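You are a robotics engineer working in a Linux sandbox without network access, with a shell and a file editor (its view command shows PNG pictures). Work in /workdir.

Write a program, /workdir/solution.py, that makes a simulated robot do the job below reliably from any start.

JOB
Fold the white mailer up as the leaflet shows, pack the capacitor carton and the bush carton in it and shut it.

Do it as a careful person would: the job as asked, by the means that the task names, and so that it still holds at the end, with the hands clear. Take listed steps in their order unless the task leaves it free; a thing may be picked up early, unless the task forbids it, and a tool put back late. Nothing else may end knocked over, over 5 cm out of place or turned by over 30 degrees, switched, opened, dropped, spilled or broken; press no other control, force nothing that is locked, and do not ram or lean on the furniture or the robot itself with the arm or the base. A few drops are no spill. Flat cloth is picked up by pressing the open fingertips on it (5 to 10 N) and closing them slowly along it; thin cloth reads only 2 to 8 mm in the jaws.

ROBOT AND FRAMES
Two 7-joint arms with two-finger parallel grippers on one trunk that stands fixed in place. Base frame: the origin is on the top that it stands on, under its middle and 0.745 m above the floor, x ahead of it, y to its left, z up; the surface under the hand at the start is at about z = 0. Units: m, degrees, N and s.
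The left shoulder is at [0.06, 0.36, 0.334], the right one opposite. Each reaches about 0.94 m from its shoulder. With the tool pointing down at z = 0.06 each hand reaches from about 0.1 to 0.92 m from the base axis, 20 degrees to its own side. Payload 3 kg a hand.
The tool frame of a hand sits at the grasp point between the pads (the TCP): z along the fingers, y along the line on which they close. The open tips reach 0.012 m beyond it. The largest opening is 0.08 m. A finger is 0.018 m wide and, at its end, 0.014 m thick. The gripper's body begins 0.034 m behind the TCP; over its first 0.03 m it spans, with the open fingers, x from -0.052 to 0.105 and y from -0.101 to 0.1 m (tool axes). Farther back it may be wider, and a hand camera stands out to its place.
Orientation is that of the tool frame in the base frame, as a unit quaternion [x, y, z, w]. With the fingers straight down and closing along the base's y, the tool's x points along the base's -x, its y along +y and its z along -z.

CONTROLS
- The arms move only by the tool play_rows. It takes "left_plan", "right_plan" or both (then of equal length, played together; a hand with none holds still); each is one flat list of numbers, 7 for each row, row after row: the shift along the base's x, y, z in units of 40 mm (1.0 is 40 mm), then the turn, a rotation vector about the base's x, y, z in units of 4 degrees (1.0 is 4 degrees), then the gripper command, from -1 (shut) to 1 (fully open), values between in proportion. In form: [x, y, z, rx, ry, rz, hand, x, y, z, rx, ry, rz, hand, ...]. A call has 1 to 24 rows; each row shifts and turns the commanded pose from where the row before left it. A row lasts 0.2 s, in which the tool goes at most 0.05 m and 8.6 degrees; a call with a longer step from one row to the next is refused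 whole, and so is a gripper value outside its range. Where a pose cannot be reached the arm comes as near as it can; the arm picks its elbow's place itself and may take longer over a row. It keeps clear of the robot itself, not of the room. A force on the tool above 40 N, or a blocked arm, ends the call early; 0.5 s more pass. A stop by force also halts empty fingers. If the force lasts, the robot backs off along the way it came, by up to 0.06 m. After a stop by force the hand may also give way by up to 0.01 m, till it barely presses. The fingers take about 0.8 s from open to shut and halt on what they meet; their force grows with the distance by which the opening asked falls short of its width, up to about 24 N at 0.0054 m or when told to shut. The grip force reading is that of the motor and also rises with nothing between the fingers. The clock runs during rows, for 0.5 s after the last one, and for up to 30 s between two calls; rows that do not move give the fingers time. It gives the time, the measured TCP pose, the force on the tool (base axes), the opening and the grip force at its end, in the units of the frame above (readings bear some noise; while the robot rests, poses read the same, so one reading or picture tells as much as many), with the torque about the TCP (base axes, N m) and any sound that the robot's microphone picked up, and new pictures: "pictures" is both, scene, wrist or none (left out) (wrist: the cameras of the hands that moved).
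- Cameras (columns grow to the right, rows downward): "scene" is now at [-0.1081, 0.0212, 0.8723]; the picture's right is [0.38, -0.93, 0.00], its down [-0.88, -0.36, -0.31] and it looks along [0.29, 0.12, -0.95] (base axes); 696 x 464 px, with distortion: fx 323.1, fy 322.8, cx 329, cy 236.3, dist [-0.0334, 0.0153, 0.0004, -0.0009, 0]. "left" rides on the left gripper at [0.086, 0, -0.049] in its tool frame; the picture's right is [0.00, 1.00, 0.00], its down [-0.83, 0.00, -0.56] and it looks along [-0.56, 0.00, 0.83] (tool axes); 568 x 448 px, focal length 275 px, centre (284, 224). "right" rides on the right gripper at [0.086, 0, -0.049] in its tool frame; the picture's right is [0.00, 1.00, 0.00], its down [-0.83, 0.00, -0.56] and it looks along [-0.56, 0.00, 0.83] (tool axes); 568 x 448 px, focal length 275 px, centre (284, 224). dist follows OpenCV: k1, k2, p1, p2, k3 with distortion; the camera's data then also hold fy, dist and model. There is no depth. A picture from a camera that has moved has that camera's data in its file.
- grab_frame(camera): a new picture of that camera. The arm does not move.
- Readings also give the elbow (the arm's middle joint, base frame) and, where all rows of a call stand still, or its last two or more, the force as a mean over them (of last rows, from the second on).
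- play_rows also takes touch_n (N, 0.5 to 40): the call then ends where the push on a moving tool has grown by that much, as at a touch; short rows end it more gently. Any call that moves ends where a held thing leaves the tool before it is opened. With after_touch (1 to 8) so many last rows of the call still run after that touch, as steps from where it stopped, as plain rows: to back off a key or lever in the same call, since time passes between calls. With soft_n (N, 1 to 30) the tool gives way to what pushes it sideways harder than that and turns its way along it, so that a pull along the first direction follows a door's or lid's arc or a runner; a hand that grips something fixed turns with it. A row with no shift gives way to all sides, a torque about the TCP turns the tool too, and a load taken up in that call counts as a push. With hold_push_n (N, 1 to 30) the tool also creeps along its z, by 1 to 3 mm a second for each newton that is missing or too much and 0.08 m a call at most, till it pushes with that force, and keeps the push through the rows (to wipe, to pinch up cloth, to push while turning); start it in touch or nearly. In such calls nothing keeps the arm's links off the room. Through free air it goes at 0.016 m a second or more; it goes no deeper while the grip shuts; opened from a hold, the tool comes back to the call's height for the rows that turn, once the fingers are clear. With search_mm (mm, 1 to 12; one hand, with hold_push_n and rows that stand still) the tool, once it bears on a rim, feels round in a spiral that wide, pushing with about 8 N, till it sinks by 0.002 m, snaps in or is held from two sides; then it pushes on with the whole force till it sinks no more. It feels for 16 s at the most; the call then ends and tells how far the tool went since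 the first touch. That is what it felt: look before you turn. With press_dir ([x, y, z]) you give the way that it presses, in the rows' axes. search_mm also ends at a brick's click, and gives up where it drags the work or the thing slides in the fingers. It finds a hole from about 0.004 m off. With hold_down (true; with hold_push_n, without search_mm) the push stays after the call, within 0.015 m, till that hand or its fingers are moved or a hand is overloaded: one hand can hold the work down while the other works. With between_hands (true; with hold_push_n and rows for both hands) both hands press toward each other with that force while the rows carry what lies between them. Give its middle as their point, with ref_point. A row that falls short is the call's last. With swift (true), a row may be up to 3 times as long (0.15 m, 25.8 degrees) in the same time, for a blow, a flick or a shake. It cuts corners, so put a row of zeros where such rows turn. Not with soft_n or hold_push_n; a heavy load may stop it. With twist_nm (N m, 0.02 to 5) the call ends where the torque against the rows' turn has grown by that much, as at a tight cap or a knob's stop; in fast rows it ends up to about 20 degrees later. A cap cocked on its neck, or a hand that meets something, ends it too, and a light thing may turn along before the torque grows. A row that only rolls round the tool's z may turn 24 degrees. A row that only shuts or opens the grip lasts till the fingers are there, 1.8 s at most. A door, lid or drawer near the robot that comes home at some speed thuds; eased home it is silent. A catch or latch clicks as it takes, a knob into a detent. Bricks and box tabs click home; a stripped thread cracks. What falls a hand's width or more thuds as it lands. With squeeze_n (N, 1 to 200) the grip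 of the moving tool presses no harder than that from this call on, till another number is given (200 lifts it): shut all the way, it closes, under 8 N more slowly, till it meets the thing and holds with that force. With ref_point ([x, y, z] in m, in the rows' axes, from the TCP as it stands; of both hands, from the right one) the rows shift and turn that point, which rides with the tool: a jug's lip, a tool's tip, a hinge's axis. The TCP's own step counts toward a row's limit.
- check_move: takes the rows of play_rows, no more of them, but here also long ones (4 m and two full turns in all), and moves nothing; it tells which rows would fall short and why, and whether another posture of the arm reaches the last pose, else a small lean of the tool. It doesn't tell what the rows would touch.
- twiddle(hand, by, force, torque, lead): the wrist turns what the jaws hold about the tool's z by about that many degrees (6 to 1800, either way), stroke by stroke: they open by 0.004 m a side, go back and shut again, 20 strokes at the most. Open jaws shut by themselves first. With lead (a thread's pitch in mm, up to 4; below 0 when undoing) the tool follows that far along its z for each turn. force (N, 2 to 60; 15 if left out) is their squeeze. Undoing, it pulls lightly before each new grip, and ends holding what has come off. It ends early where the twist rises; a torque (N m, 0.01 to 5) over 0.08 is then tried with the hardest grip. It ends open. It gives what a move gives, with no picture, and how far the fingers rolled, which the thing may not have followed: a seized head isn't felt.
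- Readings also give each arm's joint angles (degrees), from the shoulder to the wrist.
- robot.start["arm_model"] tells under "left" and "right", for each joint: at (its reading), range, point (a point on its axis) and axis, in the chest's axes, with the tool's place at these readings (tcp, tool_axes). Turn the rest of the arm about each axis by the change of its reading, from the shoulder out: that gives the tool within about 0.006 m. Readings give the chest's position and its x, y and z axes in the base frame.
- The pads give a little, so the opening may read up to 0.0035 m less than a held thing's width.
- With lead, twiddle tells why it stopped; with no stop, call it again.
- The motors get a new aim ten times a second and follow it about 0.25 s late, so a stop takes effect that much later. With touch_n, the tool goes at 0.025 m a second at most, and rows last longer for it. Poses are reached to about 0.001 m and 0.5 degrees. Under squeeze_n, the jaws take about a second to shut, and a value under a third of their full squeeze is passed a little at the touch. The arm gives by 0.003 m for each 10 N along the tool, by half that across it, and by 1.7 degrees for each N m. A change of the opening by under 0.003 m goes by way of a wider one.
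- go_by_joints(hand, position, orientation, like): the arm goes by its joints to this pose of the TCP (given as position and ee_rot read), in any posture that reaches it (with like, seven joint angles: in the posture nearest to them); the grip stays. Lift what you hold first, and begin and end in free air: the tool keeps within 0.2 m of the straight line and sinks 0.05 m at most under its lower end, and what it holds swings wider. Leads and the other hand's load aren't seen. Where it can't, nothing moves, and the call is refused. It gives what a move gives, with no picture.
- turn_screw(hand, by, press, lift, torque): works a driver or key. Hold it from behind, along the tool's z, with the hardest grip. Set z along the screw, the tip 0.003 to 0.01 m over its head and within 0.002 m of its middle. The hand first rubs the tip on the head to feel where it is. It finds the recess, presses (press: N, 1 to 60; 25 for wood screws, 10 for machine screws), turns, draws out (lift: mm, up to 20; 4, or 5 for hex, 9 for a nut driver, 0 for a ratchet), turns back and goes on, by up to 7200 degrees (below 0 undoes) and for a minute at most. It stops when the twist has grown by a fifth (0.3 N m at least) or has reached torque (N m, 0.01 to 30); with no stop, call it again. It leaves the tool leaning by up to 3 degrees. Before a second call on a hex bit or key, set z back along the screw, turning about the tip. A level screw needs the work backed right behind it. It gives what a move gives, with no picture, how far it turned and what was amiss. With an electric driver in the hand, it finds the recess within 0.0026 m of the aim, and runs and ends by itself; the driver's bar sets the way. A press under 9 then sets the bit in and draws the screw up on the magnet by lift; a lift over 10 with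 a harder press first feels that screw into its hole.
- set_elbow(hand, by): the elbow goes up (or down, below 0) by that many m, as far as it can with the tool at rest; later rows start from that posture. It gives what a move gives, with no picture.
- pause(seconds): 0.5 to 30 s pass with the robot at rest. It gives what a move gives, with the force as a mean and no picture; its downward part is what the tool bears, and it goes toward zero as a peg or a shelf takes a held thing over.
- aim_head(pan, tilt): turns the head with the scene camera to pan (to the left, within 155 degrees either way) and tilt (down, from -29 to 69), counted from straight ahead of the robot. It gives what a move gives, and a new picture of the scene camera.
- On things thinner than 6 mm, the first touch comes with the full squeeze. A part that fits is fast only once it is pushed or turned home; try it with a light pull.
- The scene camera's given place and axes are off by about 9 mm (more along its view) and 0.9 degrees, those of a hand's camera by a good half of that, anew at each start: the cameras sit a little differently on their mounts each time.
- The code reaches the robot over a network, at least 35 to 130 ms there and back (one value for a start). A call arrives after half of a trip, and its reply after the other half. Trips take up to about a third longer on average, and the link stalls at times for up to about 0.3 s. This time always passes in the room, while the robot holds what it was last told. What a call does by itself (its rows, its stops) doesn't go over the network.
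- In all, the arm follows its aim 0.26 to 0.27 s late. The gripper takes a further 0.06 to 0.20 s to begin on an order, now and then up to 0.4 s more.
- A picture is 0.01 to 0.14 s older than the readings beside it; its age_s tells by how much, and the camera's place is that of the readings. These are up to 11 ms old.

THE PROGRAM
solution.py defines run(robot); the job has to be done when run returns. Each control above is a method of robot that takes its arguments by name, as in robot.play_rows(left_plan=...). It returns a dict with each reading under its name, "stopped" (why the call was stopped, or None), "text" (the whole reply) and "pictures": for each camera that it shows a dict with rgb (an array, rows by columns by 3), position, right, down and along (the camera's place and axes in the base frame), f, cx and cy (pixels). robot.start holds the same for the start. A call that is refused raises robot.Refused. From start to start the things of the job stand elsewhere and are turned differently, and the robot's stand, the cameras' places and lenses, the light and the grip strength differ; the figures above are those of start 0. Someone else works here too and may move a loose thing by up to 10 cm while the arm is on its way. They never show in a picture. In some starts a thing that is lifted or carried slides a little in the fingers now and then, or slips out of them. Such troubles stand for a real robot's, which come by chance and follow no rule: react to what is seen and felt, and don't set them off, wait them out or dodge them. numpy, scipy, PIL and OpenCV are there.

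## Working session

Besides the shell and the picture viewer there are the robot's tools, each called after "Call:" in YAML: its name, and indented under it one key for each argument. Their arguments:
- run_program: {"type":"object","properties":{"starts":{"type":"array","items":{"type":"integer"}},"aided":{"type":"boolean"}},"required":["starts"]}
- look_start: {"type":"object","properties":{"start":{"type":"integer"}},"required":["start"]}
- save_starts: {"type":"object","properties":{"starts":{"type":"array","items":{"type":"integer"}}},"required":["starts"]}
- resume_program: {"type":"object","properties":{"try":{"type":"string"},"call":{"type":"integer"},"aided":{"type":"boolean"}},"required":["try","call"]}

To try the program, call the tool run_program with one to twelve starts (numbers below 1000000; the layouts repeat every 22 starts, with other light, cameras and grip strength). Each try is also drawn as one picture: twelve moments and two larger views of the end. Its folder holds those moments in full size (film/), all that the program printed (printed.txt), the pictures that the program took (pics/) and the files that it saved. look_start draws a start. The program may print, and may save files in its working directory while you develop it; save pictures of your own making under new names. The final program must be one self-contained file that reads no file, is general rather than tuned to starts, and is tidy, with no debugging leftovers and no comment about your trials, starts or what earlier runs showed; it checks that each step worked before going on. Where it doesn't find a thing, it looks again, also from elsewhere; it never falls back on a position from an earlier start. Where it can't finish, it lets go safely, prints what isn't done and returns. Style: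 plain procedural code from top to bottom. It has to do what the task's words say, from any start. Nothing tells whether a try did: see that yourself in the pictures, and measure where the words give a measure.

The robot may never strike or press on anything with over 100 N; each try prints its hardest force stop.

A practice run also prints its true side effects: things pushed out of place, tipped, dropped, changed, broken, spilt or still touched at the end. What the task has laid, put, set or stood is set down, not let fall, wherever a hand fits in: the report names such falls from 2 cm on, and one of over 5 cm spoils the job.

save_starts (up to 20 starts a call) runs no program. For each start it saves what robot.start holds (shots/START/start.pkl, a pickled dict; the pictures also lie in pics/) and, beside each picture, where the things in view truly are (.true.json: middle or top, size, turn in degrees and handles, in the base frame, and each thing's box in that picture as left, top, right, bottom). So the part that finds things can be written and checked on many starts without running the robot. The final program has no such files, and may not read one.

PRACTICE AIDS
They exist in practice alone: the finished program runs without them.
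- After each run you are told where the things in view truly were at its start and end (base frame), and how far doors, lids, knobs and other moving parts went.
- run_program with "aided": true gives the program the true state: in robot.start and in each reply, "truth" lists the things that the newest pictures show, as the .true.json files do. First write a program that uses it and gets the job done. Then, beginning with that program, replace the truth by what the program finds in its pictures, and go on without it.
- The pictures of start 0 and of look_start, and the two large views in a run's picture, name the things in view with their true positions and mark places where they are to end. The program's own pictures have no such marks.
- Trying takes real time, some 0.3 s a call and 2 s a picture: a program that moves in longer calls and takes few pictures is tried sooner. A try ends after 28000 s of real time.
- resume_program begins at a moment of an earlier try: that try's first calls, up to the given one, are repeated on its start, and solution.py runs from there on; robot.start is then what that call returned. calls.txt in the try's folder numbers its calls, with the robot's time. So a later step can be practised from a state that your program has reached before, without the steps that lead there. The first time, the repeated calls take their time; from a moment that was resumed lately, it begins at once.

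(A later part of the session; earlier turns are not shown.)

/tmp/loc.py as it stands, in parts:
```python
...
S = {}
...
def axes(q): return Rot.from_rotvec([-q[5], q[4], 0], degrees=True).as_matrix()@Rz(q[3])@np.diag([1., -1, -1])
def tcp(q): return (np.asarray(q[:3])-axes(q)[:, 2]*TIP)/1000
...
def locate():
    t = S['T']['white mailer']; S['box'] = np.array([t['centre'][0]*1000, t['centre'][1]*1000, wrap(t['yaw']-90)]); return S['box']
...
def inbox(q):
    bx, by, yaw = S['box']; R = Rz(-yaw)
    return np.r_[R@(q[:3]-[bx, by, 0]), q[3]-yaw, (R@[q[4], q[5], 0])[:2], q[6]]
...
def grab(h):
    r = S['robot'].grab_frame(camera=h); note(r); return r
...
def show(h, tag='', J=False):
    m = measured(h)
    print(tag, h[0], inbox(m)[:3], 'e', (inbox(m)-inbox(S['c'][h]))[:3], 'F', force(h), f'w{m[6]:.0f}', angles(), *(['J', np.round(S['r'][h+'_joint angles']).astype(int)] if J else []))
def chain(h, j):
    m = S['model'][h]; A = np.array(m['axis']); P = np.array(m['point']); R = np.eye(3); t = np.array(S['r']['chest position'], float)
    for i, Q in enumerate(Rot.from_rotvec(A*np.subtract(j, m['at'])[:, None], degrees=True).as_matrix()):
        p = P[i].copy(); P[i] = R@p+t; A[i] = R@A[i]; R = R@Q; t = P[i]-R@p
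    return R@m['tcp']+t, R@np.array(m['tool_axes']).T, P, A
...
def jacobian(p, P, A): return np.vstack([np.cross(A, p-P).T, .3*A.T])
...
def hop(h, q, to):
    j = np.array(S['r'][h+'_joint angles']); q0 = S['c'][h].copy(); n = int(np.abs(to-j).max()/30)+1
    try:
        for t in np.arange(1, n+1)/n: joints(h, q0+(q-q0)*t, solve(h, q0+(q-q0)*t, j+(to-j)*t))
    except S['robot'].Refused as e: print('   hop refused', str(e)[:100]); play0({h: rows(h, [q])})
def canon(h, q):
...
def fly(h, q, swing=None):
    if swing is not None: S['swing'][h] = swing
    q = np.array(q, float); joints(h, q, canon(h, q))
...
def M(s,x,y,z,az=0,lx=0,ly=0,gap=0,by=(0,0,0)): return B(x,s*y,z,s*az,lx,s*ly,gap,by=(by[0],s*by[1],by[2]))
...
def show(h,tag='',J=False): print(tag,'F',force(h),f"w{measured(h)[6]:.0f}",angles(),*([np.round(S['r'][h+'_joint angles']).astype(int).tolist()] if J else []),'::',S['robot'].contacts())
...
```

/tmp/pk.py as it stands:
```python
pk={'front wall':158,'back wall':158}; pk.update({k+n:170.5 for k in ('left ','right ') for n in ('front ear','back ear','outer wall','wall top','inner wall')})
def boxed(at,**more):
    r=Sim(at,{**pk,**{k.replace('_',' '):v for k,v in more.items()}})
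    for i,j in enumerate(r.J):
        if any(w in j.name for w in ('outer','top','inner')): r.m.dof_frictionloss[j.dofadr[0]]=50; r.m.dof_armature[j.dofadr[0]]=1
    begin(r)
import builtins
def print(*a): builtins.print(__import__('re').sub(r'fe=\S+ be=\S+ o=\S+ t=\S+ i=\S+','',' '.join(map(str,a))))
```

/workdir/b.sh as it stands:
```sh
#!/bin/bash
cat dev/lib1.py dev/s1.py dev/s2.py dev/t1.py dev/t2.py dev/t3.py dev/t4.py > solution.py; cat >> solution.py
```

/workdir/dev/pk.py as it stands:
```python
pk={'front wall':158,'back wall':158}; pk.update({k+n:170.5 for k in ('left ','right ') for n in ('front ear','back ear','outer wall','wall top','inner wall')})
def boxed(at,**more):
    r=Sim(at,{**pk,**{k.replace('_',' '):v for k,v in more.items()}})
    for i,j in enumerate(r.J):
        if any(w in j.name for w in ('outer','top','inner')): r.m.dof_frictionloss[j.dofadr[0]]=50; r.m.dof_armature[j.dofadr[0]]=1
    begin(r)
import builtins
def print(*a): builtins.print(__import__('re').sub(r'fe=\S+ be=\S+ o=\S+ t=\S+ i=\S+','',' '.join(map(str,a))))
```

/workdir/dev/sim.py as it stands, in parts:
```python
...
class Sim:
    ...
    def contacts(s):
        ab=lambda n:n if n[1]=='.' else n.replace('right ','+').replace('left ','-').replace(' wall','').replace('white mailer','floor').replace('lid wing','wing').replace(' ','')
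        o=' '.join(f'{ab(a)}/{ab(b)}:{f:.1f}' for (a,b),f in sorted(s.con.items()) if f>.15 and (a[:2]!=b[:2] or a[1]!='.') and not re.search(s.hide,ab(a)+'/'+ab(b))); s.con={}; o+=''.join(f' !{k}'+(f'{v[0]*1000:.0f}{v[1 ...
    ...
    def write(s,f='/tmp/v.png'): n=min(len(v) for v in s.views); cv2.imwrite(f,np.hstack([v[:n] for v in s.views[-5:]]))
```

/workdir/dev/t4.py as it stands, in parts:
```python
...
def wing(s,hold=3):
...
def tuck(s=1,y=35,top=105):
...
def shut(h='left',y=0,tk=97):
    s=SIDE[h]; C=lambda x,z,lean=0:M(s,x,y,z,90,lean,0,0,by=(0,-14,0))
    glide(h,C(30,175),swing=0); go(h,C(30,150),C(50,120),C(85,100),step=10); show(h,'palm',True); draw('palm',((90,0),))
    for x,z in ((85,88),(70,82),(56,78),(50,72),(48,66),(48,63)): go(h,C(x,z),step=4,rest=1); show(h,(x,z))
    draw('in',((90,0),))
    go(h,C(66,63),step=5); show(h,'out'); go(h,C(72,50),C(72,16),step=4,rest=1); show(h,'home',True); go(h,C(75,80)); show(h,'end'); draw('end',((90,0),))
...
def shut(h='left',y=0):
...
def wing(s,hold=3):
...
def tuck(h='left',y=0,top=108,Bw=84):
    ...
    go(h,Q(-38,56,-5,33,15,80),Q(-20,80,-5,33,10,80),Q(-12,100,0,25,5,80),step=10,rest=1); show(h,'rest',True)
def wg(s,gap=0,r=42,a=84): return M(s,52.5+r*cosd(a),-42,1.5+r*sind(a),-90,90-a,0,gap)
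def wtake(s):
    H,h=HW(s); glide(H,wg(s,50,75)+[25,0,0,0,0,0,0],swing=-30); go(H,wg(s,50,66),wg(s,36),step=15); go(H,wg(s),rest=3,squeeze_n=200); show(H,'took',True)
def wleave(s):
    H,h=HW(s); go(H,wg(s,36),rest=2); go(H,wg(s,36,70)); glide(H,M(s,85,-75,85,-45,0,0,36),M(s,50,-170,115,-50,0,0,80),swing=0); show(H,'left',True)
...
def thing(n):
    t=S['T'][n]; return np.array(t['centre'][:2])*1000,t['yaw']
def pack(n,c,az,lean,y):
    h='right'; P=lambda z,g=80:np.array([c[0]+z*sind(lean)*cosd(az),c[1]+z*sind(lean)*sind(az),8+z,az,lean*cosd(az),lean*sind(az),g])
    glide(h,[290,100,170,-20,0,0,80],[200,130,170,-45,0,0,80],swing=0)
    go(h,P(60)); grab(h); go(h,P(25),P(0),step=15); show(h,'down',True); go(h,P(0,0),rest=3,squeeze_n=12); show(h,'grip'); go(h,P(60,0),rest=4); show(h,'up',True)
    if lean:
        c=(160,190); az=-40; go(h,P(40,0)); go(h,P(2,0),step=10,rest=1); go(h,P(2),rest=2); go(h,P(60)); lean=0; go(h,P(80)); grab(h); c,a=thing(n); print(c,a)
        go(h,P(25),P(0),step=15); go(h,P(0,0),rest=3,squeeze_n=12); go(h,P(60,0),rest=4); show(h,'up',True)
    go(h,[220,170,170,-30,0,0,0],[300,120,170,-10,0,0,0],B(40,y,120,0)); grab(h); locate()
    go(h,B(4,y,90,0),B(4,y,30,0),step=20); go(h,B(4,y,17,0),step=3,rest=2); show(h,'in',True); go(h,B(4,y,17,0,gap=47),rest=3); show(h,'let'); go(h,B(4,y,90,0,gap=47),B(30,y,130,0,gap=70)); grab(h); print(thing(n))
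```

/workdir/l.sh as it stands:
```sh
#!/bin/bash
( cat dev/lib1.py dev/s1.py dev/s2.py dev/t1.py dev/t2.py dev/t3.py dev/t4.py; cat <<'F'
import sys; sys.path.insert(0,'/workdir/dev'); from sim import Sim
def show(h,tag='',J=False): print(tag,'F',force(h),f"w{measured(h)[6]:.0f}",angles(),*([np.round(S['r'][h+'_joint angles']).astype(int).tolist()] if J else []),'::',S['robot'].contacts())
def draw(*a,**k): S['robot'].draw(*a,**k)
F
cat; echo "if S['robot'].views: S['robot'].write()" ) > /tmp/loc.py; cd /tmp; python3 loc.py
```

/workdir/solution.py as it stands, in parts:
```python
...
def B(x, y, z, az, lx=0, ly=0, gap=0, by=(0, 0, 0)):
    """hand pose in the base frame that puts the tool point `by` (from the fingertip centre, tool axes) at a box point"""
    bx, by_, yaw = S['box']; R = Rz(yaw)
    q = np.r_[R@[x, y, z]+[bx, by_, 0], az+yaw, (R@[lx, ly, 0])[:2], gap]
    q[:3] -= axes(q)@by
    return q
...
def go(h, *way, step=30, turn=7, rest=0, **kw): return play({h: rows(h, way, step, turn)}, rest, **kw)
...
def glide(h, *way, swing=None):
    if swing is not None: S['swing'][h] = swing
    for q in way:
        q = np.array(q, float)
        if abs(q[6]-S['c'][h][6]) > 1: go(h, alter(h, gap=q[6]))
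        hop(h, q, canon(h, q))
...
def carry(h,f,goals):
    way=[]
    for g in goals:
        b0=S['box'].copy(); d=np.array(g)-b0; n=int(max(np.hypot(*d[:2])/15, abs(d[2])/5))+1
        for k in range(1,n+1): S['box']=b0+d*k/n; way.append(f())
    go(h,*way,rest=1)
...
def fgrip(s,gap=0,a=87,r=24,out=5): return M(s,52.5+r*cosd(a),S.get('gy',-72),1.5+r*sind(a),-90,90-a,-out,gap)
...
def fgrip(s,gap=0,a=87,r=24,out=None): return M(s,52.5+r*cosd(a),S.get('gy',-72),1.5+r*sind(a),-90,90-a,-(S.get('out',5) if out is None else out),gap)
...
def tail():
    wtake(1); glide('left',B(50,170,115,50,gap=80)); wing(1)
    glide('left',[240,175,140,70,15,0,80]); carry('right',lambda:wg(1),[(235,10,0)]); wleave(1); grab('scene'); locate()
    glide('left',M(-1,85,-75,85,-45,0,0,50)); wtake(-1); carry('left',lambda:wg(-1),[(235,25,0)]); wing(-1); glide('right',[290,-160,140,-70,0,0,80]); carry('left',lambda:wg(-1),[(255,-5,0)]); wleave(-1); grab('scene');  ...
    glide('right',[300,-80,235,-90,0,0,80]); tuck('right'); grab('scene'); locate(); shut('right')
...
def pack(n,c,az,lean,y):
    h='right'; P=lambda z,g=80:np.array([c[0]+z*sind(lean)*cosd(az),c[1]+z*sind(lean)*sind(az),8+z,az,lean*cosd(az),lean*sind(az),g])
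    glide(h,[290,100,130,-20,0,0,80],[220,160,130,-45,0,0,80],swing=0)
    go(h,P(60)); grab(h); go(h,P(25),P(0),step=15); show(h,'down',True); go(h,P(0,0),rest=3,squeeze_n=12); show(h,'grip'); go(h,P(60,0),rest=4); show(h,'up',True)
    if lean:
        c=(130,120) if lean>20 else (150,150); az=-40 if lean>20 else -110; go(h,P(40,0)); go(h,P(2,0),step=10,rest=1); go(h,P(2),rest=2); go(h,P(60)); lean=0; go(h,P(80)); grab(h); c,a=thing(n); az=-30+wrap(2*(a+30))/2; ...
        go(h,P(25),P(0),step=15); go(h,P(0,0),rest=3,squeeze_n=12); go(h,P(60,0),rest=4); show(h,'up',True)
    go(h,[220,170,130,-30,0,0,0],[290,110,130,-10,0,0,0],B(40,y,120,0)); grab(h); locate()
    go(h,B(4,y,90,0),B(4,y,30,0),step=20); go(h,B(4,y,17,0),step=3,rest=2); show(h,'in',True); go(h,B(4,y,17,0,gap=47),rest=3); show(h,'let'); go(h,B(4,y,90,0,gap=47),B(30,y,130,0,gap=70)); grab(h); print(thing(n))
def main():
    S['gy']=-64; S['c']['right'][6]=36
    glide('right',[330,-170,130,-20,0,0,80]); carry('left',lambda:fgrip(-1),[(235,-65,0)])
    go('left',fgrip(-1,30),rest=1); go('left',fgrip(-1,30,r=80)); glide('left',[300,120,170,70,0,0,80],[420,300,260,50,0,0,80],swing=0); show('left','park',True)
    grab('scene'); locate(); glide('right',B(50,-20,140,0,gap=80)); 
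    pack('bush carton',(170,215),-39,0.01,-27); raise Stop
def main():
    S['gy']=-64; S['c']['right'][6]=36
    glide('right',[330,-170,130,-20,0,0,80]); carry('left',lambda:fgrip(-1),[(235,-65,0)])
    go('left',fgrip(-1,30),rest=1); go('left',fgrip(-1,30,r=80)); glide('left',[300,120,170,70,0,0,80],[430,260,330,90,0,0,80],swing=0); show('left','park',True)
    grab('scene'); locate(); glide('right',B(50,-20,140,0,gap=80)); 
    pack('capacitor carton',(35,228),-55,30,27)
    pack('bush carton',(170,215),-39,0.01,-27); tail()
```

Call:
resume_program:
  try: "089_start0"
  call: 217
  aided: true

```text
start 0: the program ran to its end; ended at 494 s after 34 calls; force stops 0; side effects: spare capacitor is still touched; picture: runs/099_start0/film.png
truly, at the start (base frame, m): white mailer middle [0.19, -0.055, 0.002], turned 111.0 degrees; capacitor carton middle [0.035, 0.228, 0.009], turned -47.0 degrees; white mailer inside top [0.187, -0.057, 0.003], turned 111.0 degrees; bush carton middle [0.17, 0.215, 0.009], turned -129.0 degrees; mailer leaflet middle [0.495, -0.199, 0.133], turned -80.0 degrees; yellow t-shirt middle [0.311, 0.308, 0.032], its own corners (two of the hem, then the upper outer ends) [[0.29, 0.365, 0.001], [0.337, 0.315, 0.001], [0.301, 0.202, 0.004], [0.275, 0.28, 0.001]], the middle of its top edge [0.278, 0.293, 0.059], 18% lying open; switch base leaflet middle [0.579, 0.662, 0.468], turned -90.0 degrees; green shorts middle [0.601, 0.264, 0.031], its own corners (two of the hem, then the upper outer ends) [[0.638, 0.233, 0.001], [0.675, 0.33, 0.002], [0.484, 0.33, 0.002], [0.559, 0.211, 0.002]], the middle of its top edge [0.5, 0.178, 0.001], 22% lying open; white mailer left front ear middle [0.304, -0.127, 0.002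], turned to -0.0 degrees (shut 90.0, open 0.0); white mailer front wall middle [0.267, -0.026, 0.002], turned to 0.0 degrees (shut 90.0, open 0.0); white mailer right front ear middle [0.227, 0.075, 0.002], turned to -0.0 degrees (shut 90.0, open 0.0); white mailer left outer wall middle [0.233, -0.165, 0.002], turned to -0.0 degrees (shut 90.0, open 0.0); white mailer left wall top middle [0.245, -0.196, 0.002], turned to 0.0 degrees (shut 90.0, open 0.0); white mailer left inner wall middle [0.256, -0.226, 0.002], turned to 0.0 degrees (shut 90.0, open 0.0)
truly, at the end (base frame, m): white mailer middle [0.27, -0.116, 0.002], turned 80.0 degrees; capacitor carton middle [0.28, -0.087, 0.056], turned -10.0 degrees; bush carton middle [0.17, 0.215, 0.009], turned -129.0 degrees; white mailer right wall top middle [0.285, -0.032, 0.061], turned to 77.4 degrees (shut 90.0, open 0.0); white mailer right inner wall middle [0.284, -0.036, 0.033], turned to 101.7 degrees (shut 90.0, open 0.0); white mailer front wall middle [0.323, -0.126, 0.031], turned to 86.5 degrees (shut 90.0, open 0.0); white mailer right outer wall middle [0.285, -0.029, 0.031], turned to 89.6 degrees (shut 90.0, open 0.0); white mailer right front ear middle [0.315, -0.038, 0.031], turned to 89.4 degrees (shut 90.0, open 0.0); white mailer back wall middle [0.215, -0.107, 0.031], turned to 83.1 degrees (shut 90.0, open 0.0); white mailer lid middle [0.206, -0.105, 0.111], turned to 1.1 degrees (shut 90.0, open 0.0); white mailer right lid wing middle [0.224, -0.008, 0.111], turned to 0.9 degrees (shut 90.0, open 0.0); white mailer left wall top middle [0.255, -0.2, 0.061], turned to 76.1 degrees (shut 90.0, open 0.0); white mailer left inner wall middle [0.256, -0.196, 0.033], turned to 103.0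 degrees (shut 90.0, open 0.0); white mailer left front ear middle [0.286, -0.206, 0.031], turned to 89.4 degrees (shut 90.0, open 0.0); white mailer left back ear middle [0.223, -0.194, 0.032], turned to 89.4 degrees (shut 90.0, open 0.0); white mailer tuck flap middle [0.199, -0.104, 0.187], turned to 0.7 degrees (shut 90.0, open 0.0)
truly, parts that move: white mailer left front ear turns from 90 (shut) to 0 (open) degrees: -0 at the start, -0 to 89.4 on the way, 89.4 at the end; white mailer front wall turns from 90 (shut) to 0 (open) degrees: 0 at the start, 0 to 86.5 on the way, 86.5 at the end; white mailer right front ear turns from 90 (shut) to 0 (open) degrees: -0 at the start, -0 to 89.4 on the way, 89.4 at the end; white mailer left outer wall turns from 90 (shut) to 0 (open) degrees: -0 at the start, -0 to 89.6 on the way, 89.6 at the end; white mailer left wall top turns from 90 (shut) to 0 (open) degrees: 0 at the start, 0 to 76.1 on the way, 76.1 at the end; white mailer left inner wall turns from 90 (shut) to 0 (open) degrees: 0 at the start, 0 to 103 on the way, 103 at the end; white mailer right inner wall turns from 90 (shut) to 0 (open) degrees: 101.7 at the start, 101.7 to 101.7 on the way, 101.7 at the end; white mailer right outer wall turns from 90 (shut) to 0 (open) degrees: 89.6 at the start, 89.6 to 89.6 on the way, 89.6 at the end
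park l [195.  325.7 330. ] e [0.  0.7 0. ] F [-0.2 -0.8  0.1] w80 F=86 B=83 lid=-1 @[234. -64.   2.] 0 tilt 0 J [ 16 -30   0 147   0  63 -75]
down r [-197.6  291.4    6.5] e [ 1.4 -0.6 -1.5] F [ 0.2 -0.6 -0.1] w80 F=86 B=83 lid=-1 @[234. -64.   2.] 0 tilt 0 J [ 54  46  39 127  36 -10 -83]
grip r [-197.8  291.2    6.5] e [ 1.2 -0.8 -1.5] F [-0.1  0.1  0.1] w40 F=86 B=83 lid=-1 @[234. -64.   2.] 0 tilt 0
   MOVED capacitor carton [0.036, 0.227, 0.009] [0.053, 0.202, 0.07]
up r [-181.   266.9   68.3] e [ 0.8 -0.5  0.3] F [ 0.1 -0.  -0.2] w40 F=86 B=83 lid=-1 @[234. -64.   2.] 0 tilt 0 J [ 47  34  45 136  37  -6 -81]
   MOVED capacitor carton [0.053, 0.202, 0.07] [0.146, 0.108, 0.052]
   MOVED capacitor carton [0.146, 0.108, 0.052] [0.132, 0.119, 0.012]
   MOVED capacitor carton [0.132, 0.119, 0.012] [0.132, 0.119, 0.009]
[132. 119.] -39.0
   MOVED capacitor carton [0.132, 0.119, 0.009] [0.132, 0.119, 0.07]
up r [-101.4  183.    68.5] e [ 0.6 -0.   0.5] F [ 0.1 -0.1 -0.1] w40 F=86 B=83 lid=1 w=1 @[ 269. -116.    2.] -10 tilt 0 J [ 66  18  14 140 -11  23 -52]
   MOVED capacitor carton [0.132, 0.119, 0.07] [0.274, -0.039, 0.121]
   MOVED capacitor carton [0.275, -0.039, 0.121] [0.28, -0.087, 0.056]
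   !! ['the right forearm leant on something, up to 33 N', 'stopped in row 7 (right hand): the arm was blocked (forearm on something outside); the commanded pose is now the measured one']
ABORT at [280.  -87.4  54.1  -9.8  -0.2  -0.1  39.8] r [ 5.8 30.1 54.1] e [ 1.8  3.1 24.1] F [ 0.5 -0.3 -0.4] w40 F=86 B=83 lid=1 w=1 @[ 270. -116.    2.] -10 tilt 0 J [  37    7   12  164   -9    9 -113]
```

```bash
cd /workdir; python3 - <<'E'
s=open('/workdir/solution.py').read()
s=s.replace("carry('left',lambda:fgrip(-1),[(235,-65,0)])","carry('left',lambda:fgrip(-1),[(243,-115,0)])").replace("[330,-170,130,-20,0,0,80]); carry","[330,-170,130,-40,0,0,80],[370,-330,150,-130,0,0,80]); carry")
s=s.replace("c=(130,120) if lean>20 else (150,150); az=-40 if lean>20 else -110;","c=(160,190); az=-40;").replace("go(h,[220,170,130,-30,0,0,0],[290,110,130,-10,0,0,0],B(40,y,120,0))","go(h,[220,170,130,-30,0,0,0],[290,110,130,-10,0,0,0]); glide(h,B(40,y,120,0),swing=-80)")
s=s.replace("    pack('capacitor carton',(35,228),-55,30,27)\n    pack('bush carton',(170,215),-39,0.01,-27); tail()","    pack('bush carton',(170,215),-39,0.01,-27); pack('capacitor carton',(35,228),-55,30,27); tail()")
s=s.replace("c=(160,190); az=-40;","c=(160,190) if lean>20 else (170,150); az=-40 if lean>20 else -115;")
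open('/workdir/solution.py','w').write(s)
E
```

```text
(no output)
```

Call:
resume_program:
  try: "089_start0"
  call: 217
  aided: true

```text
start 0: the program ran to its end; ended at 505 s after 43 calls; force stops 0; side effects: spare bushes is still touched; picture: runs/100_start0/film.png
truly, at the start (base frame, m): white mailer middle [0.19, -0.055, 0.002], turned 111.0 degrees; capacitor carton middle [0.035, 0.228, 0.009], turned -47.0 degrees; white mailer inside top [0.187, -0.057, 0.003], turned 111.0 degrees; bush carton middle [0.17, 0.215, 0.009], turned -129.0 degrees; mailer leaflet middle [0.495, -0.199, 0.133], turned -80.0 degrees; yellow t-shirt middle [0.311, 0.308, 0.032], its own corners (two of the hem, then the upper outer ends) [[0.29, 0.365, 0.001], [0.337, 0.315, 0.001], [0.301, 0.202, 0.004], [0.275, 0.28, 0.001]], the middle of its top edge [0.278, 0.293, 0.059], 18% lying open; switch base leaflet middle [0.579, 0.662, 0.468], turned -90.0 degrees; green shorts middle [0.601, 0.264, 0.031], its own corners (two of the hem, then the upper outer ends) [[0.638, 0.233, 0.001], [0.675, 0.33, 0.002], [0.484, 0.33, 0.002], [0.559, 0.211, 0.002]], the middle of its top edge [0.5, 0.178, 0.001], 22% lying open; white mailer left front ear middle [0.304, -0.127, 0.002], turned to -0.0 degrees (shut 90.0, open 0.0); white mailer front wall middle [0.267, -0.026, 0.002], turned to 0.0 degrees (shut 90.0, open 0.0); white mailer right front ear middle [0.227, 0.075, 0.002], turned to -0.0 degrees (shut 90.0, open 0.0); white mailer left outer wall middle [0.233, -0.165, 0.002], turned to -0.0 degrees (shut 90.0, open 0.0); white mailer left wall top middle [0.245, -0.196, 0.002], turned to 0.0 degrees (shut 90.0, open 0.0); white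 mailer left inner wall middle [0.256, -0.226, 0.002], turned to 0.0 degrees (shut 90.0, open 0.0)
truly, at the end (base frame, m): white mailer middle [0.243, -0.115, 0.002], turned 90.0 degrees; capacitor carton middle [0.035, 0.228, 0.009], turned -47.0 degrees; white mailer inside top [0.239, -0.115, 0.003], turned 90.0 degrees; bush carton middle [0.246, -0.143, 0.059], turned -180.0 degrees; white mailer left wall top middle [0.243, -0.2, 0.061], turned to 76.2 degrees (shut 90.0, open 0.0); white mailer left inner wall middle [0.243, -0.197, 0.033], turned to 103.0 degrees (shut 90.0, open 0.0); white mailer front wall middle [0.297, -0.115, 0.031], turned to 86.5 degrees (shut 90.0, open 0.0); white mailer left outer wall middle [0.243, -0.204, 0.031], turned to 89.6 degrees (shut 90.0, open 0.0); white mailer left front ear middle [0.274, -0.2, 0.031], turned to 89.4 degrees (shut 90.0, open 0.0); white mailer back wall middle [0.187, -0.115, 0.031], turned to 82.9 degrees (shut 90.0, open 0.0); white mailer left back ear middle [0.21, -0.2, 0.032], turned to 89.4 degrees (shut 90.0, open 0.0); white mailer lid middle [0.176, -0.115, 0.111], turned to -0.8 degrees (shut 90.0, open 0.0); white mailer right wall top middle [0.243, -0.03, 0.061], turned to 77.4 degrees (shut 90.0, open 0.0); white mailer right inner wall middle [0.243, -0.034, 0.033], turned to 101.7 degrees (shut 90.0, open 0.0); white mailer right front ear middle [0.274, -0.03, 0.031], turned to 89.4 degrees (shut 90.0, open 0.0); white mailer right outer wall middle [0.243, -0.027, 0.031], turned to 89.6 degrees (shut 90.0, open 0.0)
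truly, parts that move: white mailer left front ear turns from 90 (shut) to 0 (open) degrees: -0 at the start, -0 to 89.4 on the way, 89.4 at the end; white mailer front wall turns from 90 (shut) to 0 (open) degrees: 0 at the start, 0 to 86.5 on the way, 86.5 at the end; white mailer right front ear turns from 90 (shut) to 0 (open) degrees: -0 at the start, -0 to 89.4 on the way, 89.4 at the end; white mailer left outer wall turns from 90 (shut) to 0 (open) degrees: -0 at the start, -0 to 89.6 on the way, 89.6 at the end; white mailer left wall top turns from 90 (shut) to 0 (open) degrees: 0 at the start, 0 to 76.2 on the way, 76.2 at the end; white mailer left inner wall turns from 90 (shut) to 0 (open) degrees: 0 at the start, 0 to 103 on the way, 103 at the end; white mailer right inner wall turns from 90 (shut) to 0 (open) degrees: 101.7 at the start, 101.7 to 101.7 on the way, 101.7 at the end; white mailer right outer wall turns from 90 (shut) to 0 (open) degrees: 89.6 at the start, 89.6 to 89.6 on the way, 89.6 at the end
park l [186.9 375.6 330.4] e [-0.1  0.6  0.4] F [0.2 0.2 0. ] w80 F=86 B=83 lid=-1 @[ 243. -115.    2.] 0 tilt 0 J [ 16 -30   0 147   0  63 -75]
down r [-71.4 328.6   7.7] e [ 1.6 -1.4 -0.3] F [ 0.7  0.6 -0.3] w80 F=86 B=83 lid=-1 @[ 243. -115.    2.] 0 tilt 0 J [ 74  37   4 117  -5  26 -58]
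grip r [-71.4 328.7   7.3] e [ 1.6 -1.3 -0.7] F [0.  0.  0.1] w55 F=86 B=83 lid=-1 @[ 243. -115.    2.] 0 tilt 0
   MOVED bush carton [0.17, 0.215, 0.009] [0.169, 0.215, 0.068]
up r [-72.8 328.6  66.6] e [ 0.2 -1.4 -1.4] F [-0.1  0.2 -0.1] w55 F=86 B=83 lid=-1 @[ 243. -115.    2.] 0 tilt 0 J [ 75  29   4 119  -3  32 -60]
   MOVED bush carton [0.169, 0.215, 0.068] [0.171, 0.151, 0.051]
   MOVED bush carton [0.171, 0.151, 0.051] [0.171, 0.15, 0.012]
   MOVED bush carton [0.171, 0.15, 0.012] [0.171, 0.15, 0.009]
[171. 150.] 155.0
   MOVED bush carton [0.171, 0.149, 0.009] [0.171, 0.15, 0.07]
up r [-71.7 264.7  68.6] e [ 0.3 -0.3  0.6] F [-0.3 -0.2 -0.1] w36 F=86 B=83 lid=-1 @[ 243. -115.    2.] 0 tilt 0 J [ 73  22   4 133  -3  26 -75]
   MOVED bush carton [0.171, 0.15, 0.07] [0.292, 0.111, 0.133]
   MOVED bush carton [0.292, 0.111, 0.133] [0.287, -0.016, 0.127]
   MOVED bush carton [0.287, -0.016, 0.127] [0.283, -0.142, 0.122]
   MOVED bush carton [0.283, -0.142, 0.122] [0.246, -0.143, 0.059]
   !! ['right hand out of reach, approached as far as the arm can: row 5 (row 5: joint 4 at its end (1 is at the shoulder); short by 0.01 m and 0.0 degrees)']
ABORT at [ 247.  -143.    59.6    0.1    0.1    0.2   35.6] r [  4.  -28.   59.6] e [-0.  -1.  29.6] F [ 0.4  0.6 -0.7] w36 F=86 B=83 lid=-1 @[ 243. -115.    2.] 0 tilt 0 J [ 122   -4  -82  174  -30    8 -111]
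```

```bash
cd /workdir; ./l.sh <<'E' | sed 's/ F \[[^]]*\]//; s/tilt 0//' | cut -c1-200
exec(open('/tmp/pk.py').read())
for at in ((228,-110,-45),(225,-100,-55)):
  for sw in (0,-30):
    for y in (27,-27):
        boxed(at); h='right'; fly(h,B(35,y,110,0),swing=sw); S['robot'].contacts(); go(h,B(6,y,85,0),B(6,y,17,0))
        p,R,P,A=chain(h,S['r'][h+'_joint angles']); w=inbox(np.r_[P[4]*1000,0,0,0,0])[:3]; b=inbox(np.r_[(P[4]+.08*A[5])*1000,0,0,0,0])[:3]
        T=np.array([[-72,v,211-max(0,abs(v)-58)] for v in range(-72,73,4)])
        show(h,(at,sw,y,w,b,int(np.linalg.norm(T-b,axis=1).min())),True)
E
```

```text
((228, -110, -45), 0, 27, array([ 25.1, -58.9, 236.3]), array([-53. , -76.2, 236.3]), 36) w-0 F=83 B=80 lid=-2 @[ 227.9 -110.     1.9] -45  [53, 14, 0, 166, -5, 0, -78] :: R.body/+walltop:0.7 R.bulge/
((228, -110, -45), 0, -27, array([ -19.8, -111.1,  236.3]), array([-96.2, -87.7, 236.3]), 45) w-1 F=83 B=89 @[ 231.2 -107.4    1.5] -47  [50, 13, 16, 172, 38, -6, -107] :: R.bulge/tuckflap:60.7 back/-
((228, -110, -45), -30, 27, array([-25.8, -55. , 236.3]), array([-100.4,  -26. ,  236.3]), 38) w-0 F=83 B=89 tuck=2 @[ 228.7 -110.     1.5] -45  [70, 15, -5, 163, 41, 2, -111] :: R.block/lid:6.7 R.bul
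((228, -110, -45), -30, -27, array([ -25.6, -109.1,  236.3]), array([-100.3,  -80.3,  236.3]), 44) w-1 F=83 B=88 @[ 229.6 -108.9    1.5] -46  [51, 13, 17, 172, 44, -5, -111] :: R.block/lid:0.6 R.bulge
((225, -100, -55), 0, 27, array([ 40.3, -54. , 236.3]), array([-33.4, -85.2, 236.3]), 53) w-0 F=83 B=83 @[ 225.  -100.     1.5] -55  [54, 14, 0, 165, -4, 0, -67] :: 
((225, -100, -55), 0, -27, array([  45.4, -105.7,  236.3]), array([ -26.1, -141.5,  236.3]), 92) w-0 F=83 B=83 @[ 225.  -100.     1.5] -55  [59, 12, -2, 173, -4, -5, -63] ::  !R-SHORT:54 !Rj4:174
((225, -100, -55), -30, 27, array([ -9.1, -59.7, 236.3]), array([-87.9, -45.9, 236.3]), 29) w-1 F=83 B=83 tuck=37 @[ 224.2 -101.8    1.5] -54  [71, 15, -6, 163, 40, 3, -100] :: R.body/+walltop:6.2 R.b
((225, -100, -55), -30, -27, array([ -21.5, -110.6,  236.3]), array([-97.5, -85.5, 236.3]), 45) w-0 F=83 B=89 @[229.6 -98.3   1.5] -57  [61, 14, 12, 169, 56, -3, -108] :: R.bulge/tuckflap:58.5 back/-w
```

```bash
cd /workdir
cat >> dev/t4.py <<'E'
def heeled(h,q,j7):
    S['swing'][h]=0; j=canon(h,q)
    for v in np.linspace(j[6],j7,8)[1:].tolist()+[j7]*3:
        p,R,P,A=chain(h,j); j[6]=v
        for k in range(3):
            p,R,P,A=chain(h,j); e=np.r_[tcp(q)-p,.3*Rot.from_matrix(axes(q)@R.T).as_rotvec()]; j[:6]+=np.degrees(np.linalg.lstsq(jacobian(p,P,A)[:,:6],e,rcond=1e-3)[0])
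    return j
def tail():
    glide('left',[300,120,170,70,0,0,80],M(-1,85,-75,85,-65,0,0,50)); wtake(-1); carry('left',lambda:wg(-1),[(235,25,0)]); wing(-1); glide('right',[290,-160,140,-70,0,0,80]); carry('left',lambda:wg(-1),[(232,-25,0)]); wleave(-1); grab('scene'); locate()
    glide('right',M(1,85,-75,85,-45,0,0,50)); wtake(1); carry('right',lambda:wg(1),[(235,-65,0)]); wing(1)
    glide('left',[240,175,140,70,15,0,80]); carry('right',lambda:wg(1),[(255,5,0)]); wleave(1); grab('scene'); locate()
    glide('right',[300,-80,235,-90,0,0,80]); tuck('right'); grab('scene'); locate(); shut('right')
E
./b.sh <<'E'
def main():
    S['gy']=-64; S['c']['right'][6]=36; h='right'
    glide('right',[330,-170,130,-40,0,0,80],[370,-330,150,-130,0,0,80]); carry('left',lambda:fgrip(-1),[(228,-80,-45)])
    go('left',fgrip(-1,30),rest=1); go('left',fgrip(-1,30,r=80)); glide('left',[330,0,180,50,0,0,80],[430,260,330,90,0,0,80],swing=0); show('left','park',True)
    grab('scene'); locate(); glide(h,[350,-120,200,-80,0,0,80],[330,130,200,-60,0,0,80],[170,215,100,-39,0,0,80])
    P=lambda z,g=80,c=(170,215),az=-39:[*c,z,az,0,0,g]
    go(h,P(8),step=20); go(h,P(8,0),rest=3,squeeze_n=12); go(h,P(30,0),P(30,0,(170,160),-125),P(10,0,(170,160),-125)); go(h,P(10,80,(170,160),-125),rest=2); go(h,P(40,80,(170,160),-125),P(40,80,(170,160),-35),P(8,80,(170,160),-35)); go(h,P(8,0,(170,160),-35),rest=3); go(h,P(100,0,(190,180),-35)); y=-27
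    glide(h,[330,130,200,-45,0,0,0],B(70,y,170,0)); q=B(35,y,110,0); hop(h,q,heeled(h,q,-55)); grab(h); locate(); show(h,'above',True)
    go(h,B(6,y,90,0),B(6,y,30,0),step=20); go(h,B(6,y,18,0),step=3,rest=2); show(h,'in',True); go(h,B(6,y,18,0,gap=47),rest=3); show(h,'let'); go(h,B(6,y,90,0,gap=47),B(50,y,130,0,gap=70)); grab(h); print(thing('bush carton'))
    glide(h,[350,-280,150,-100,0,0,80]); tail()
E
```

```text
(no output)
```

Call:
resume_program:
  try: "089_start0"
  call: 217
  aided: true

```text
start 0: the program ran to its end; ended at 498 s after 34 calls; force stops 0; side effects: spare bushes is still touched; picture: runs/101_start0/film.png
truly, at the start (base frame, m): white mailer middle [0.19, -0.055, 0.002], turned 111.0 degrees; capacitor carton middle [0.035, 0.228, 0.009], turned -47.0 degrees; white mailer inside top [0.187, -0.057, 0.003], turned 111.0 degrees; bush carton middle [0.17, 0.215, 0.009], turned -129.0 degrees; mailer leaflet middle [0.495, -0.199, 0.133], turned -80.0 degrees; yellow t-shirt middle [0.311, 0.308, 0.032], its own corners (two of the hem, then the upper outer ends) [[0.29, 0.365, 0.001], [0.337, 0.315, 0.001], [0.301, 0.202, 0.004], [0.275, 0.28, 0.001]], the middle of its top edge [0.278, 0.293, 0.059], 18% lying open; switch base leaflet middle [0.579, 0.662, 0.468], turned -90.0 degrees; green shorts middle [0.601, 0.264, 0.031], its own corners (two of the hem, then the upper outer ends) [[0.638, 0.233, 0.001], [0.675, 0.33, 0.002], [0.484, 0.33, 0.002], [0.559, 0.211, 0.002]], the middle of its top edge [0.5, 0.178, 0.001], 22% lying open; white mailer left front ear middle [0.304, -0.127, 0.002], turned to -0.0 degrees (shut 90.0, open 0.0); white mailer front wall middle [0.267, -0.026, 0.002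], turned to 0.0 degrees (shut 90.0, open 0.0); white mailer right front ear middle [0.227, 0.075, 0.002], turned to -0.0 degrees (shut 90.0, open 0.0); white mailer left outer wall middle [0.233, -0.165, 0.002], turned to -0.0 degrees (shut 90.0, open 0.0); white mailer left wall top middle [0.245, -0.196, 0.002], turned to 0.0 degrees (shut 90.0, open 0.0); white mailer left inner wall middle [0.256, -0.226, 0.002], turned to 0.0 degrees (shut 90.0, open 0.0)
truly, at the end (base frame, m): white mailer middle [0.229, -0.079, 0.002], turned 45.0 degrees; capacitor carton middle [0.035, 0.228, 0.009], turned -47.0 degrees; white mailer inside top [0.226, -0.077, 0.003], turned 45.0 degrees; bush carton middle [0.212, -0.101, 0.036], turned 135.0 degrees; white mailer left inner wall middle [0.171, -0.137, 0.033], turned to 103.0 degrees (shut 90.0, open 0.0); white mailer front wall middle [0.267, -0.118, 0.031], turned to 86.5 degrees (shut 90.0, open 0.0); white mailer left wall top middle [0.168, -0.14, 0.061], turned to 76.2 degrees (shut 90.0, open 0.0); white mailer left outer wall middle [0.166, -0.142, 0.031], turned to 89.6 degrees (shut 90.0, open 0.0); white mailer left front ear middle [0.191, -0.162, 0.031], turned to 89.4 degrees (shut 90.0, open 0.0); white mailer back wall middle [0.189, -0.04, 0.031], turned to 82.9 degrees (shut 90.0, open 0.0); white mailer left back ear middle [0.145, -0.116, 0.032], turned to 89.4 degrees (shut 90.0, open 0.0); white mailer lid middle [0.181, -0.032, 0.111], turned to -1.0 degrees (shut 90.0, open 0.0); white mailer right inner wall middle [0.286, -0.022, 0.033], turned to 101.7 degrees (shut 90.0, open 0.0); white mailer right wall top middle [0.289, -0.019, 0.061], turned to 77.4 degrees (shut 90.0, open 0.0);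 white mailer right front ear middle [0.311, -0.041, 0.031], turned to 89.4 degrees (shut 90.0, open 0.0); white mailer right outer wall middle [0.291, -0.017, 0.031], turned to 89.6 degrees (shut 90.0, open 0.0)
truly, parts that move: white mailer left front ear turns from 90 (shut) to 0 (open) degrees: -0 at the start, -0 to 89.4 on the way, 89.4 at the end; white mailer front wall turns from 90 (shut) to 0 (open) degrees: 0 at the start, 0 to 86.5 on the way, 86.5 at the end; white mailer right front ear turns from 90 (shut) to 0 (open) degrees: -0 at the start, -0 to 89.4 on the way, 89.4 at the end; white mailer left outer wall turns from 90 (shut) to 0 (open) degrees: -0 at the start, -0 to 89.6 on the way, 89.6 at the end; white mailer left wall top turns from 90 (shut) to 0 (open) degrees: 0 at the start, 0 to 76.2 on the way, 76.2 at the end; white mailer left inner wall turns from 90 (shut) to 0 (open) degrees: 0 at the start, 0 to 103 on the way, 103 at the end; white mailer right inner wall turns from 90 (shut) to 0 (open) degrees: 101.7 at the start, 101.7 to 101.7 on the way, 101.7 at the end; white mailer right outer wall turns from 90 (shut) to 0 (open) degrees: 89.6 at the start, 89.6 to 89.6 on the way, 89.6 at the end
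   !! ['the left forearm leant on something, up to 6 N']
park l [-97.7 383.9 329.8] e [-0.1  0.7 -0.2] F [-0.   0.7  0.4] w80 F=86 @[227. -80.   2.] -45 tilt 0 J [ 16 -30   0 147   0  63 -75]
   MOVED bush carton [0.169, 0.213, 0.009] [0.171, 0.16, 0.012]
   MOVED bush carton [0.171, 0.16, 0.012] [0.171, 0.16, 0.009]
   MOVED bush carton [0.172, 0.162, 0.009] [0.19, 0.181, 0.101]
   MOVED bush carton [0.19, 0.181, 0.101] [0.329, 0.131, 0.201]
   MOVED bush carton [0.329, 0.131, 0.201] [0.292, -0.008, 0.186]
   MOVED bush carton [0.292, -0.008, 0.186] [0.256, -0.147, 0.17]
   MOVED bush carton [0.256, -0.147, 0.17] [0.232, -0.122, 0.111]
above r [ 34.  -26.3 110. ] e [-1.   0.7  0. ] F [-0.1 -0.  -0.3] w35 F=86 B=83 lid=-2 @[227. -80.   2.] -45 tilt 0 J [ 92 -20 -50 173 -38  25 -56]
   MOVED bush carton [0.232, -0.122, 0.111] [0.212, -0.101, 0.036]
   !! ['the right forearm leant on something, up to 21 N', 'stopped in row 5 (right hand): the arm was blocked (forearm on something outside); the commanded pose is now the measured one']
ABORT at [ 212.5 -102.1   34.8  -44.4   -0.2   -0.3   35.4] r [  5.4 -25.9  34.8] e [-0.6  1.1  4.8] F [ 0.4 -0.6 -0.6] w35 F=86 B=83 lid=-1 @[229. -79.   2.] -45 tilt 0 J [  96   10  -22  168   53    4 -114]
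```

```bash
cd /workdir
sed -i 's/def wg(s,gap=0,r=42,a=84)/def wg(s,gap=0,r=45,a=84)/' dev/t4.py solution.py
python3 - <<'E'
s=open('/workdir/solution.py').read()
s=s.replace("carry('left',lambda:fgrip(-1),[(228,-80,-45)])\n    go('left',fgrip(-1,30),rest=1); go('left',fgrip(-1,30,r=80)); glide('left',[330,0,180,50,0,0,80]","go('left',fgrip(-1,24),rest=1); go('left',wg(-1,24)); go('left',wg(-1),rest=3); carry('left',lambda:wg(-1),[(240,-55,-50)])\n    go('left',wg(-1,30),rest=1); go('left',wg(-1,30,r=80)); glide('left',[330,-50,180,40,0,0,80]")
s=s.replace("q=B(35,y,110,0); hop(h,q,heeled(h,q,-55)); grab(h)","Z=lambda x,z,g=0:hop(h,B(x,y,z,0,gap=g),heeled(h,B(x,y,z,0),-55)); Z(20,100); grab(h)")
s=s.replace("go(h,B(6,y,90,0),B(6,y,30,0),step=20); go(h,B(6,y,18,0),step=3,rest=2); show(h,'in',True)","Z(6,75); Z(6,45); Z(6,18); show(h,'in',True)").replace("go(h,B(6,y,90,0,gap=47),B(50,y,130,0,gap=70))","Z(6,45,47); Z(6,75,47); Z(30,100,47)")
s=s.replace("glide('left',[300,120,170,70,0,0,80],M(-1,85,-75,85,-65,0,0,50)); wtake(-1)","glide('left',[330,-50,180,40,0,0,80]); wtake(-1)")
open('/workdir/solution.py','w').write(s)
E
```

```text
(no output)
```

Call:
resume_program:
  try: "089_start0"
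  call: 217
  aided: true

```text
start 0: the program ran to its end; ended at 640 s after 124 calls; force stops 0; side effects: none; picture: runs/102_start0/film.png
truly, at the start (base frame, m): white mailer middle [0.19, -0.055, 0.002], turned 111.0 degrees; capacitor carton middle [0.035, 0.228, 0.009], turned -47.0 degrees; white mailer inside top [0.187, -0.057, 0.003], turned 111.0 degrees; bush carton middle [0.17, 0.215, 0.009], turned -129.0 degrees; mailer leaflet middle [0.495, -0.199, 0.133], turned -80.0 degrees; yellow t-shirt middle [0.311, 0.308, 0.032], its own corners (two of the hem, then the upper outer ends) [[0.29, 0.365, 0.001], [0.337, 0.315, 0.001], [0.301, 0.202, 0.004], [0.275, 0.28, 0.001]], the middle of its top edge [0.278, 0.293, 0.059], 18% lying open; switch base leaflet middle [0.579, 0.662, 0.468], turned -90.0 degrees; green shorts middle [0.601, 0.264, 0.031], its own corners (two of the hem, then the upper outer ends) [[0.638, 0.233, 0.001], [0.675, 0.33, 0.002], [0.484, 0.33, 0.002], [0.559, 0.211, 0.002]], the middle of its top edge [0.5, 0.178, 0.001], 22% lying open; white mailer left front ear middle [0.304, -0.127, 0.002], turned to -0.0 degrees (shut 90.0, open 0.0); white mailer front wall middle [0.267, -0.026, 0.002], turned to 0.0 degrees (shut 90.0, open 0.0); white mailer right front ear middle [0.227, 0.075, 0.002], turned to -0.0 degrees (shut 90.0, open 0.0); white mailer left outer wall middle [0.233, -0.165, 0.002], turned to -0.0 degrees (shut 90.0, open 0.0); white mailer left wall top middle [0.245, -0.196, 0.002], turned to 0.0 degrees (shut 90.0, open 0.0); white mailer left inner wall middle [0.256, -0.226, 0.002], turned to 0.0 degrees (shut 90.0, open 0.0)
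truly, at the end (base frame, m): white mailer middle [0.178, 0.007, 0.002], turned 92.0 degrees; capacitor carton middle [0.035, 0.228, 0.009], turned -47.0 degrees; white mailer tuck flap middle [0.183, 0.007, 0.171], turned to 1.5 degrees (shut 90.0, open 0.0); white mailer lid middle [0.145, 0.006, 0.105], turned to 34.3 degrees (shut 90.0, open 0.0); white mailer right wall top middle [0.175, 0.092, 0.061], turned to 77.8 degrees (shut 90.0, open 0.0); white mailer right front ear middle [0.207, 0.093, 0.032], turned to 89.4 degrees (shut 90.0, open 0.0); white mailer right outer wall middle [0.174, 0.096, 0.031], turned to 89.6 degrees (shut 90.0, open 0.0); white mailer right inner wall middle [0.175, 0.089, 0.033], turned to 101.3 degrees (shut 90.0, open 0.0); white mailer left lid wing middle [0.151, -0.092, 0.103], turned to 8.4 degrees (shut 90.0, open 0.0); white mailer back wall middle [0.123, 0.005, 0.031], turned to 85.1 degrees (shut 90.0, open 0.0); yellow t-shirt middle [0.311, 0.308, 0.032], its own corners (two of the hem, then the upper outer ends) [[0.29, 0.365, 0.001], [0.337, 0.315, 0.001], [0.301, 0.202, 0.004], [0.275, 0.28, 0.001]], the middle of its top edge [0.278, 0.293, 0.059], 18% lying open; white mailer front wall middle [0.233, 0.009, 0.031], turned to 83.7 degrees (shut 90.0, open 0.0); white mailer left back ear middle [0.148, -0.079, 0.032], turned to 89.4 degrees (shut 90.0, open 0.0); white mailer left inner wall middle [0.18, -0.074, 0.033], turned to 98.5 degrees (shut 90.0, open 0.0); white mailer left outer wall middle [0.181, -0.081, 0.031], turned to 89.5 degrees (shut 90.0, open 0.0); white mailer left front ear middle [0.213, -0.077, 0.032], turned to 89.4 degrees (shut 90.0, open 0.0)
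truly, parts that move: white mailer left front ear turns from 90 (shut) to 0 (open) degrees: -0 at the start, -0 to 89.5 on the way, 89.4 at the end; white mailer front wall turns from 90 (shut) to 0 (open) degrees: 0 at the start, 0 to 87 on the way, 83.7 at the end; white mailer right front ear turns from 90 (shut) to 0 (open) degrees: -0 at the start, -0 to 89.4 on the way, 89.4 at the end; white mailer left outer wall turns from 90 (shut) to 0 (open) degrees: -0 at the start, -0 to 89.7 on the way, 89.5 at the end; white mailer left wall top turns from 90 (shut) to 0 (open) degrees: 0 at the start, 0 to 80.7 on the way, 80.7 at the end; white mailer left inner wall turns from 90 (shut) to 0 (open) degrees: 0 at the start, 0 to 103 on the way, 98.5 at the end; white mailer right inner wall turns from 90 (shut) to 0 (open) degrees: 101.7 at the start, 101.3 to 101.7 on the way, 101.3 at the end; white mailer right outer wall turns from 90 (shut) to 0 (open) degrees: 89.6 at the start, 89.6 to 89.7 on the way, 89.6 at the end
 w51 F=85 lid=4 w=84 @[235. -64.   4.] 0 tilt 2 J [104   2 -46 152  44  38 -99]
again l [-44.4 139.3 112.4] e [ 1.6 -0.7  0.4] F [ 0.2  0.  -0.1] w0 F=86 B=91 w=41 @[235. -63.   3.] 0 tilt 1 J [ 103   -8  -52  162   36   43 -158]
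   MOVED bush carton [0.24, -0.09, 0.013] [0.238, -0.094, 0.012]
120 l [-30.1  98.2 103. ] e [ 1.6 -0.8 -1.2] F [ 0.3  3.1 -0.1] w59 F=84 w=142 @[234. -65.   2.] 2 tilt 0 J [ 105    4  -51  154   54   48 -176]
160 l [-51.6  84.4  99.7] e [ 0.4 -1.9 -0.6] F [-0.7  1.3  0.6] w80 F=84 lid=-5 w=172 @[234. -64.   2.] 1 tilt 0 J [ 106    4  -48  155   60   46 -179]
rest l [-14.3 139.4 107.8] e [-1.6 -0.4 -0.8] F [ 0.  -0.7 -0.2] w80 F=84 w=99 @[235. -63.   2.] 0 tilt 0 J [ 105   -6  -54  160   28   39 -153]
   MOVED bush carton [0.238, -0.092, 0.012] [0.258, -0.021, 0.012]
left r [  49.8 -170.4  115.3] e [-0.2 -0.4  0.3] F [-0.2  0.6 -0.1] w80 w=99 w=22 @[255.   8.   2.] 0 tilt 0 J [ 39 -14   0 172   0  22 -91]
over r [-68.9   0.6 163.7] e [2.  0.6 4.2] F [-1.1 -1.4  8.5] w80 B=86 lid=-1 w=99 w=22 @[255.   8.   2.] 0 tilt 0 J [ 80  -5 -17 149  28  50 -48]
fwd r [ -9.1   0.8 154.9] e [2.6 0.8 3.2] F [ 2.   0.3 11.9] w80 F=84 B=86 lid=17 tuck=14 w=99 w=22 @[255.   8.   2.] 0 tilt 0 J [ 75   2 -20 143  27  53 -54]
   MOVED bush carton [0.258, -0.021, 0.012] [0.251, -0.021, 0.03]
35 r [-10.5   0.8 139.4] e [2.7 0.8 1.6] F [2.3 0.3 5.7] w80 F=84 lid=50 tuck=9 w=99 w=11 @[251.   8.  19.] 0 tilt 20 J [ 73   8 -20 139  34  61 -61]
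   MOVED bush carton [0.251, -0.021, 0.03] [0.252, -0.02, 0.013]
off r [-80.2  -0.9 175.9] e [-1.5 -0.9 -0.7] F [ 0.4  0.4 -0.6] w80 B=86 lid=16 w=99 w=22 @[249.   9.   3.] 1 tilt 2 J [ 78 -14  -6 158  -3  35 -16]
   MOVED bush carton [0.252, -0.02, 0.013] [0.156, -0.028, 0.012]
   !! ['heard: click, click']
108 r [-64.3   1.2 123.2] e [0.7 1.2 1.8] F [-0.7  0.3  0.8] w80 F=84 B=85 lid=59 tuck=2 w=99 w=8 @[178.   7.   2.] 2 tilt 0 J [ 76   2 -12 150  30  44 -51]
rest r [-52.7   0.4 207.1] e [ 0.9  0.4 -0.2] F [-0.1  0.4 -0.2] w80 F=84 lid=34 tuck=2 w=99 w=8 @[178.   7.   2.] 2 tilt 0 J [ 77 -16  -9 155  -4  42 -18]
   hop refused it found no way there; nothing moved
   !! ["right hand out of reach, approached as far as the arm can: row 5 (row 5: the arm would meet the robot's body; short by 0.026 m and 0.0 degrees)"]
ABORT at [ 84.3   4.2 205.  -88.2  -0.    0.2  80. ] r [-93.7   0.4 205. ] e [26.3  0.4  0. ] F [-0.9 -0.1  0. ] w80 B=85 lid=34 tuck=2 w=99 w=8 @[178.   7.   2.] 2 tilt 0 J [ 84 -21   2 160   1  42  -6]
```

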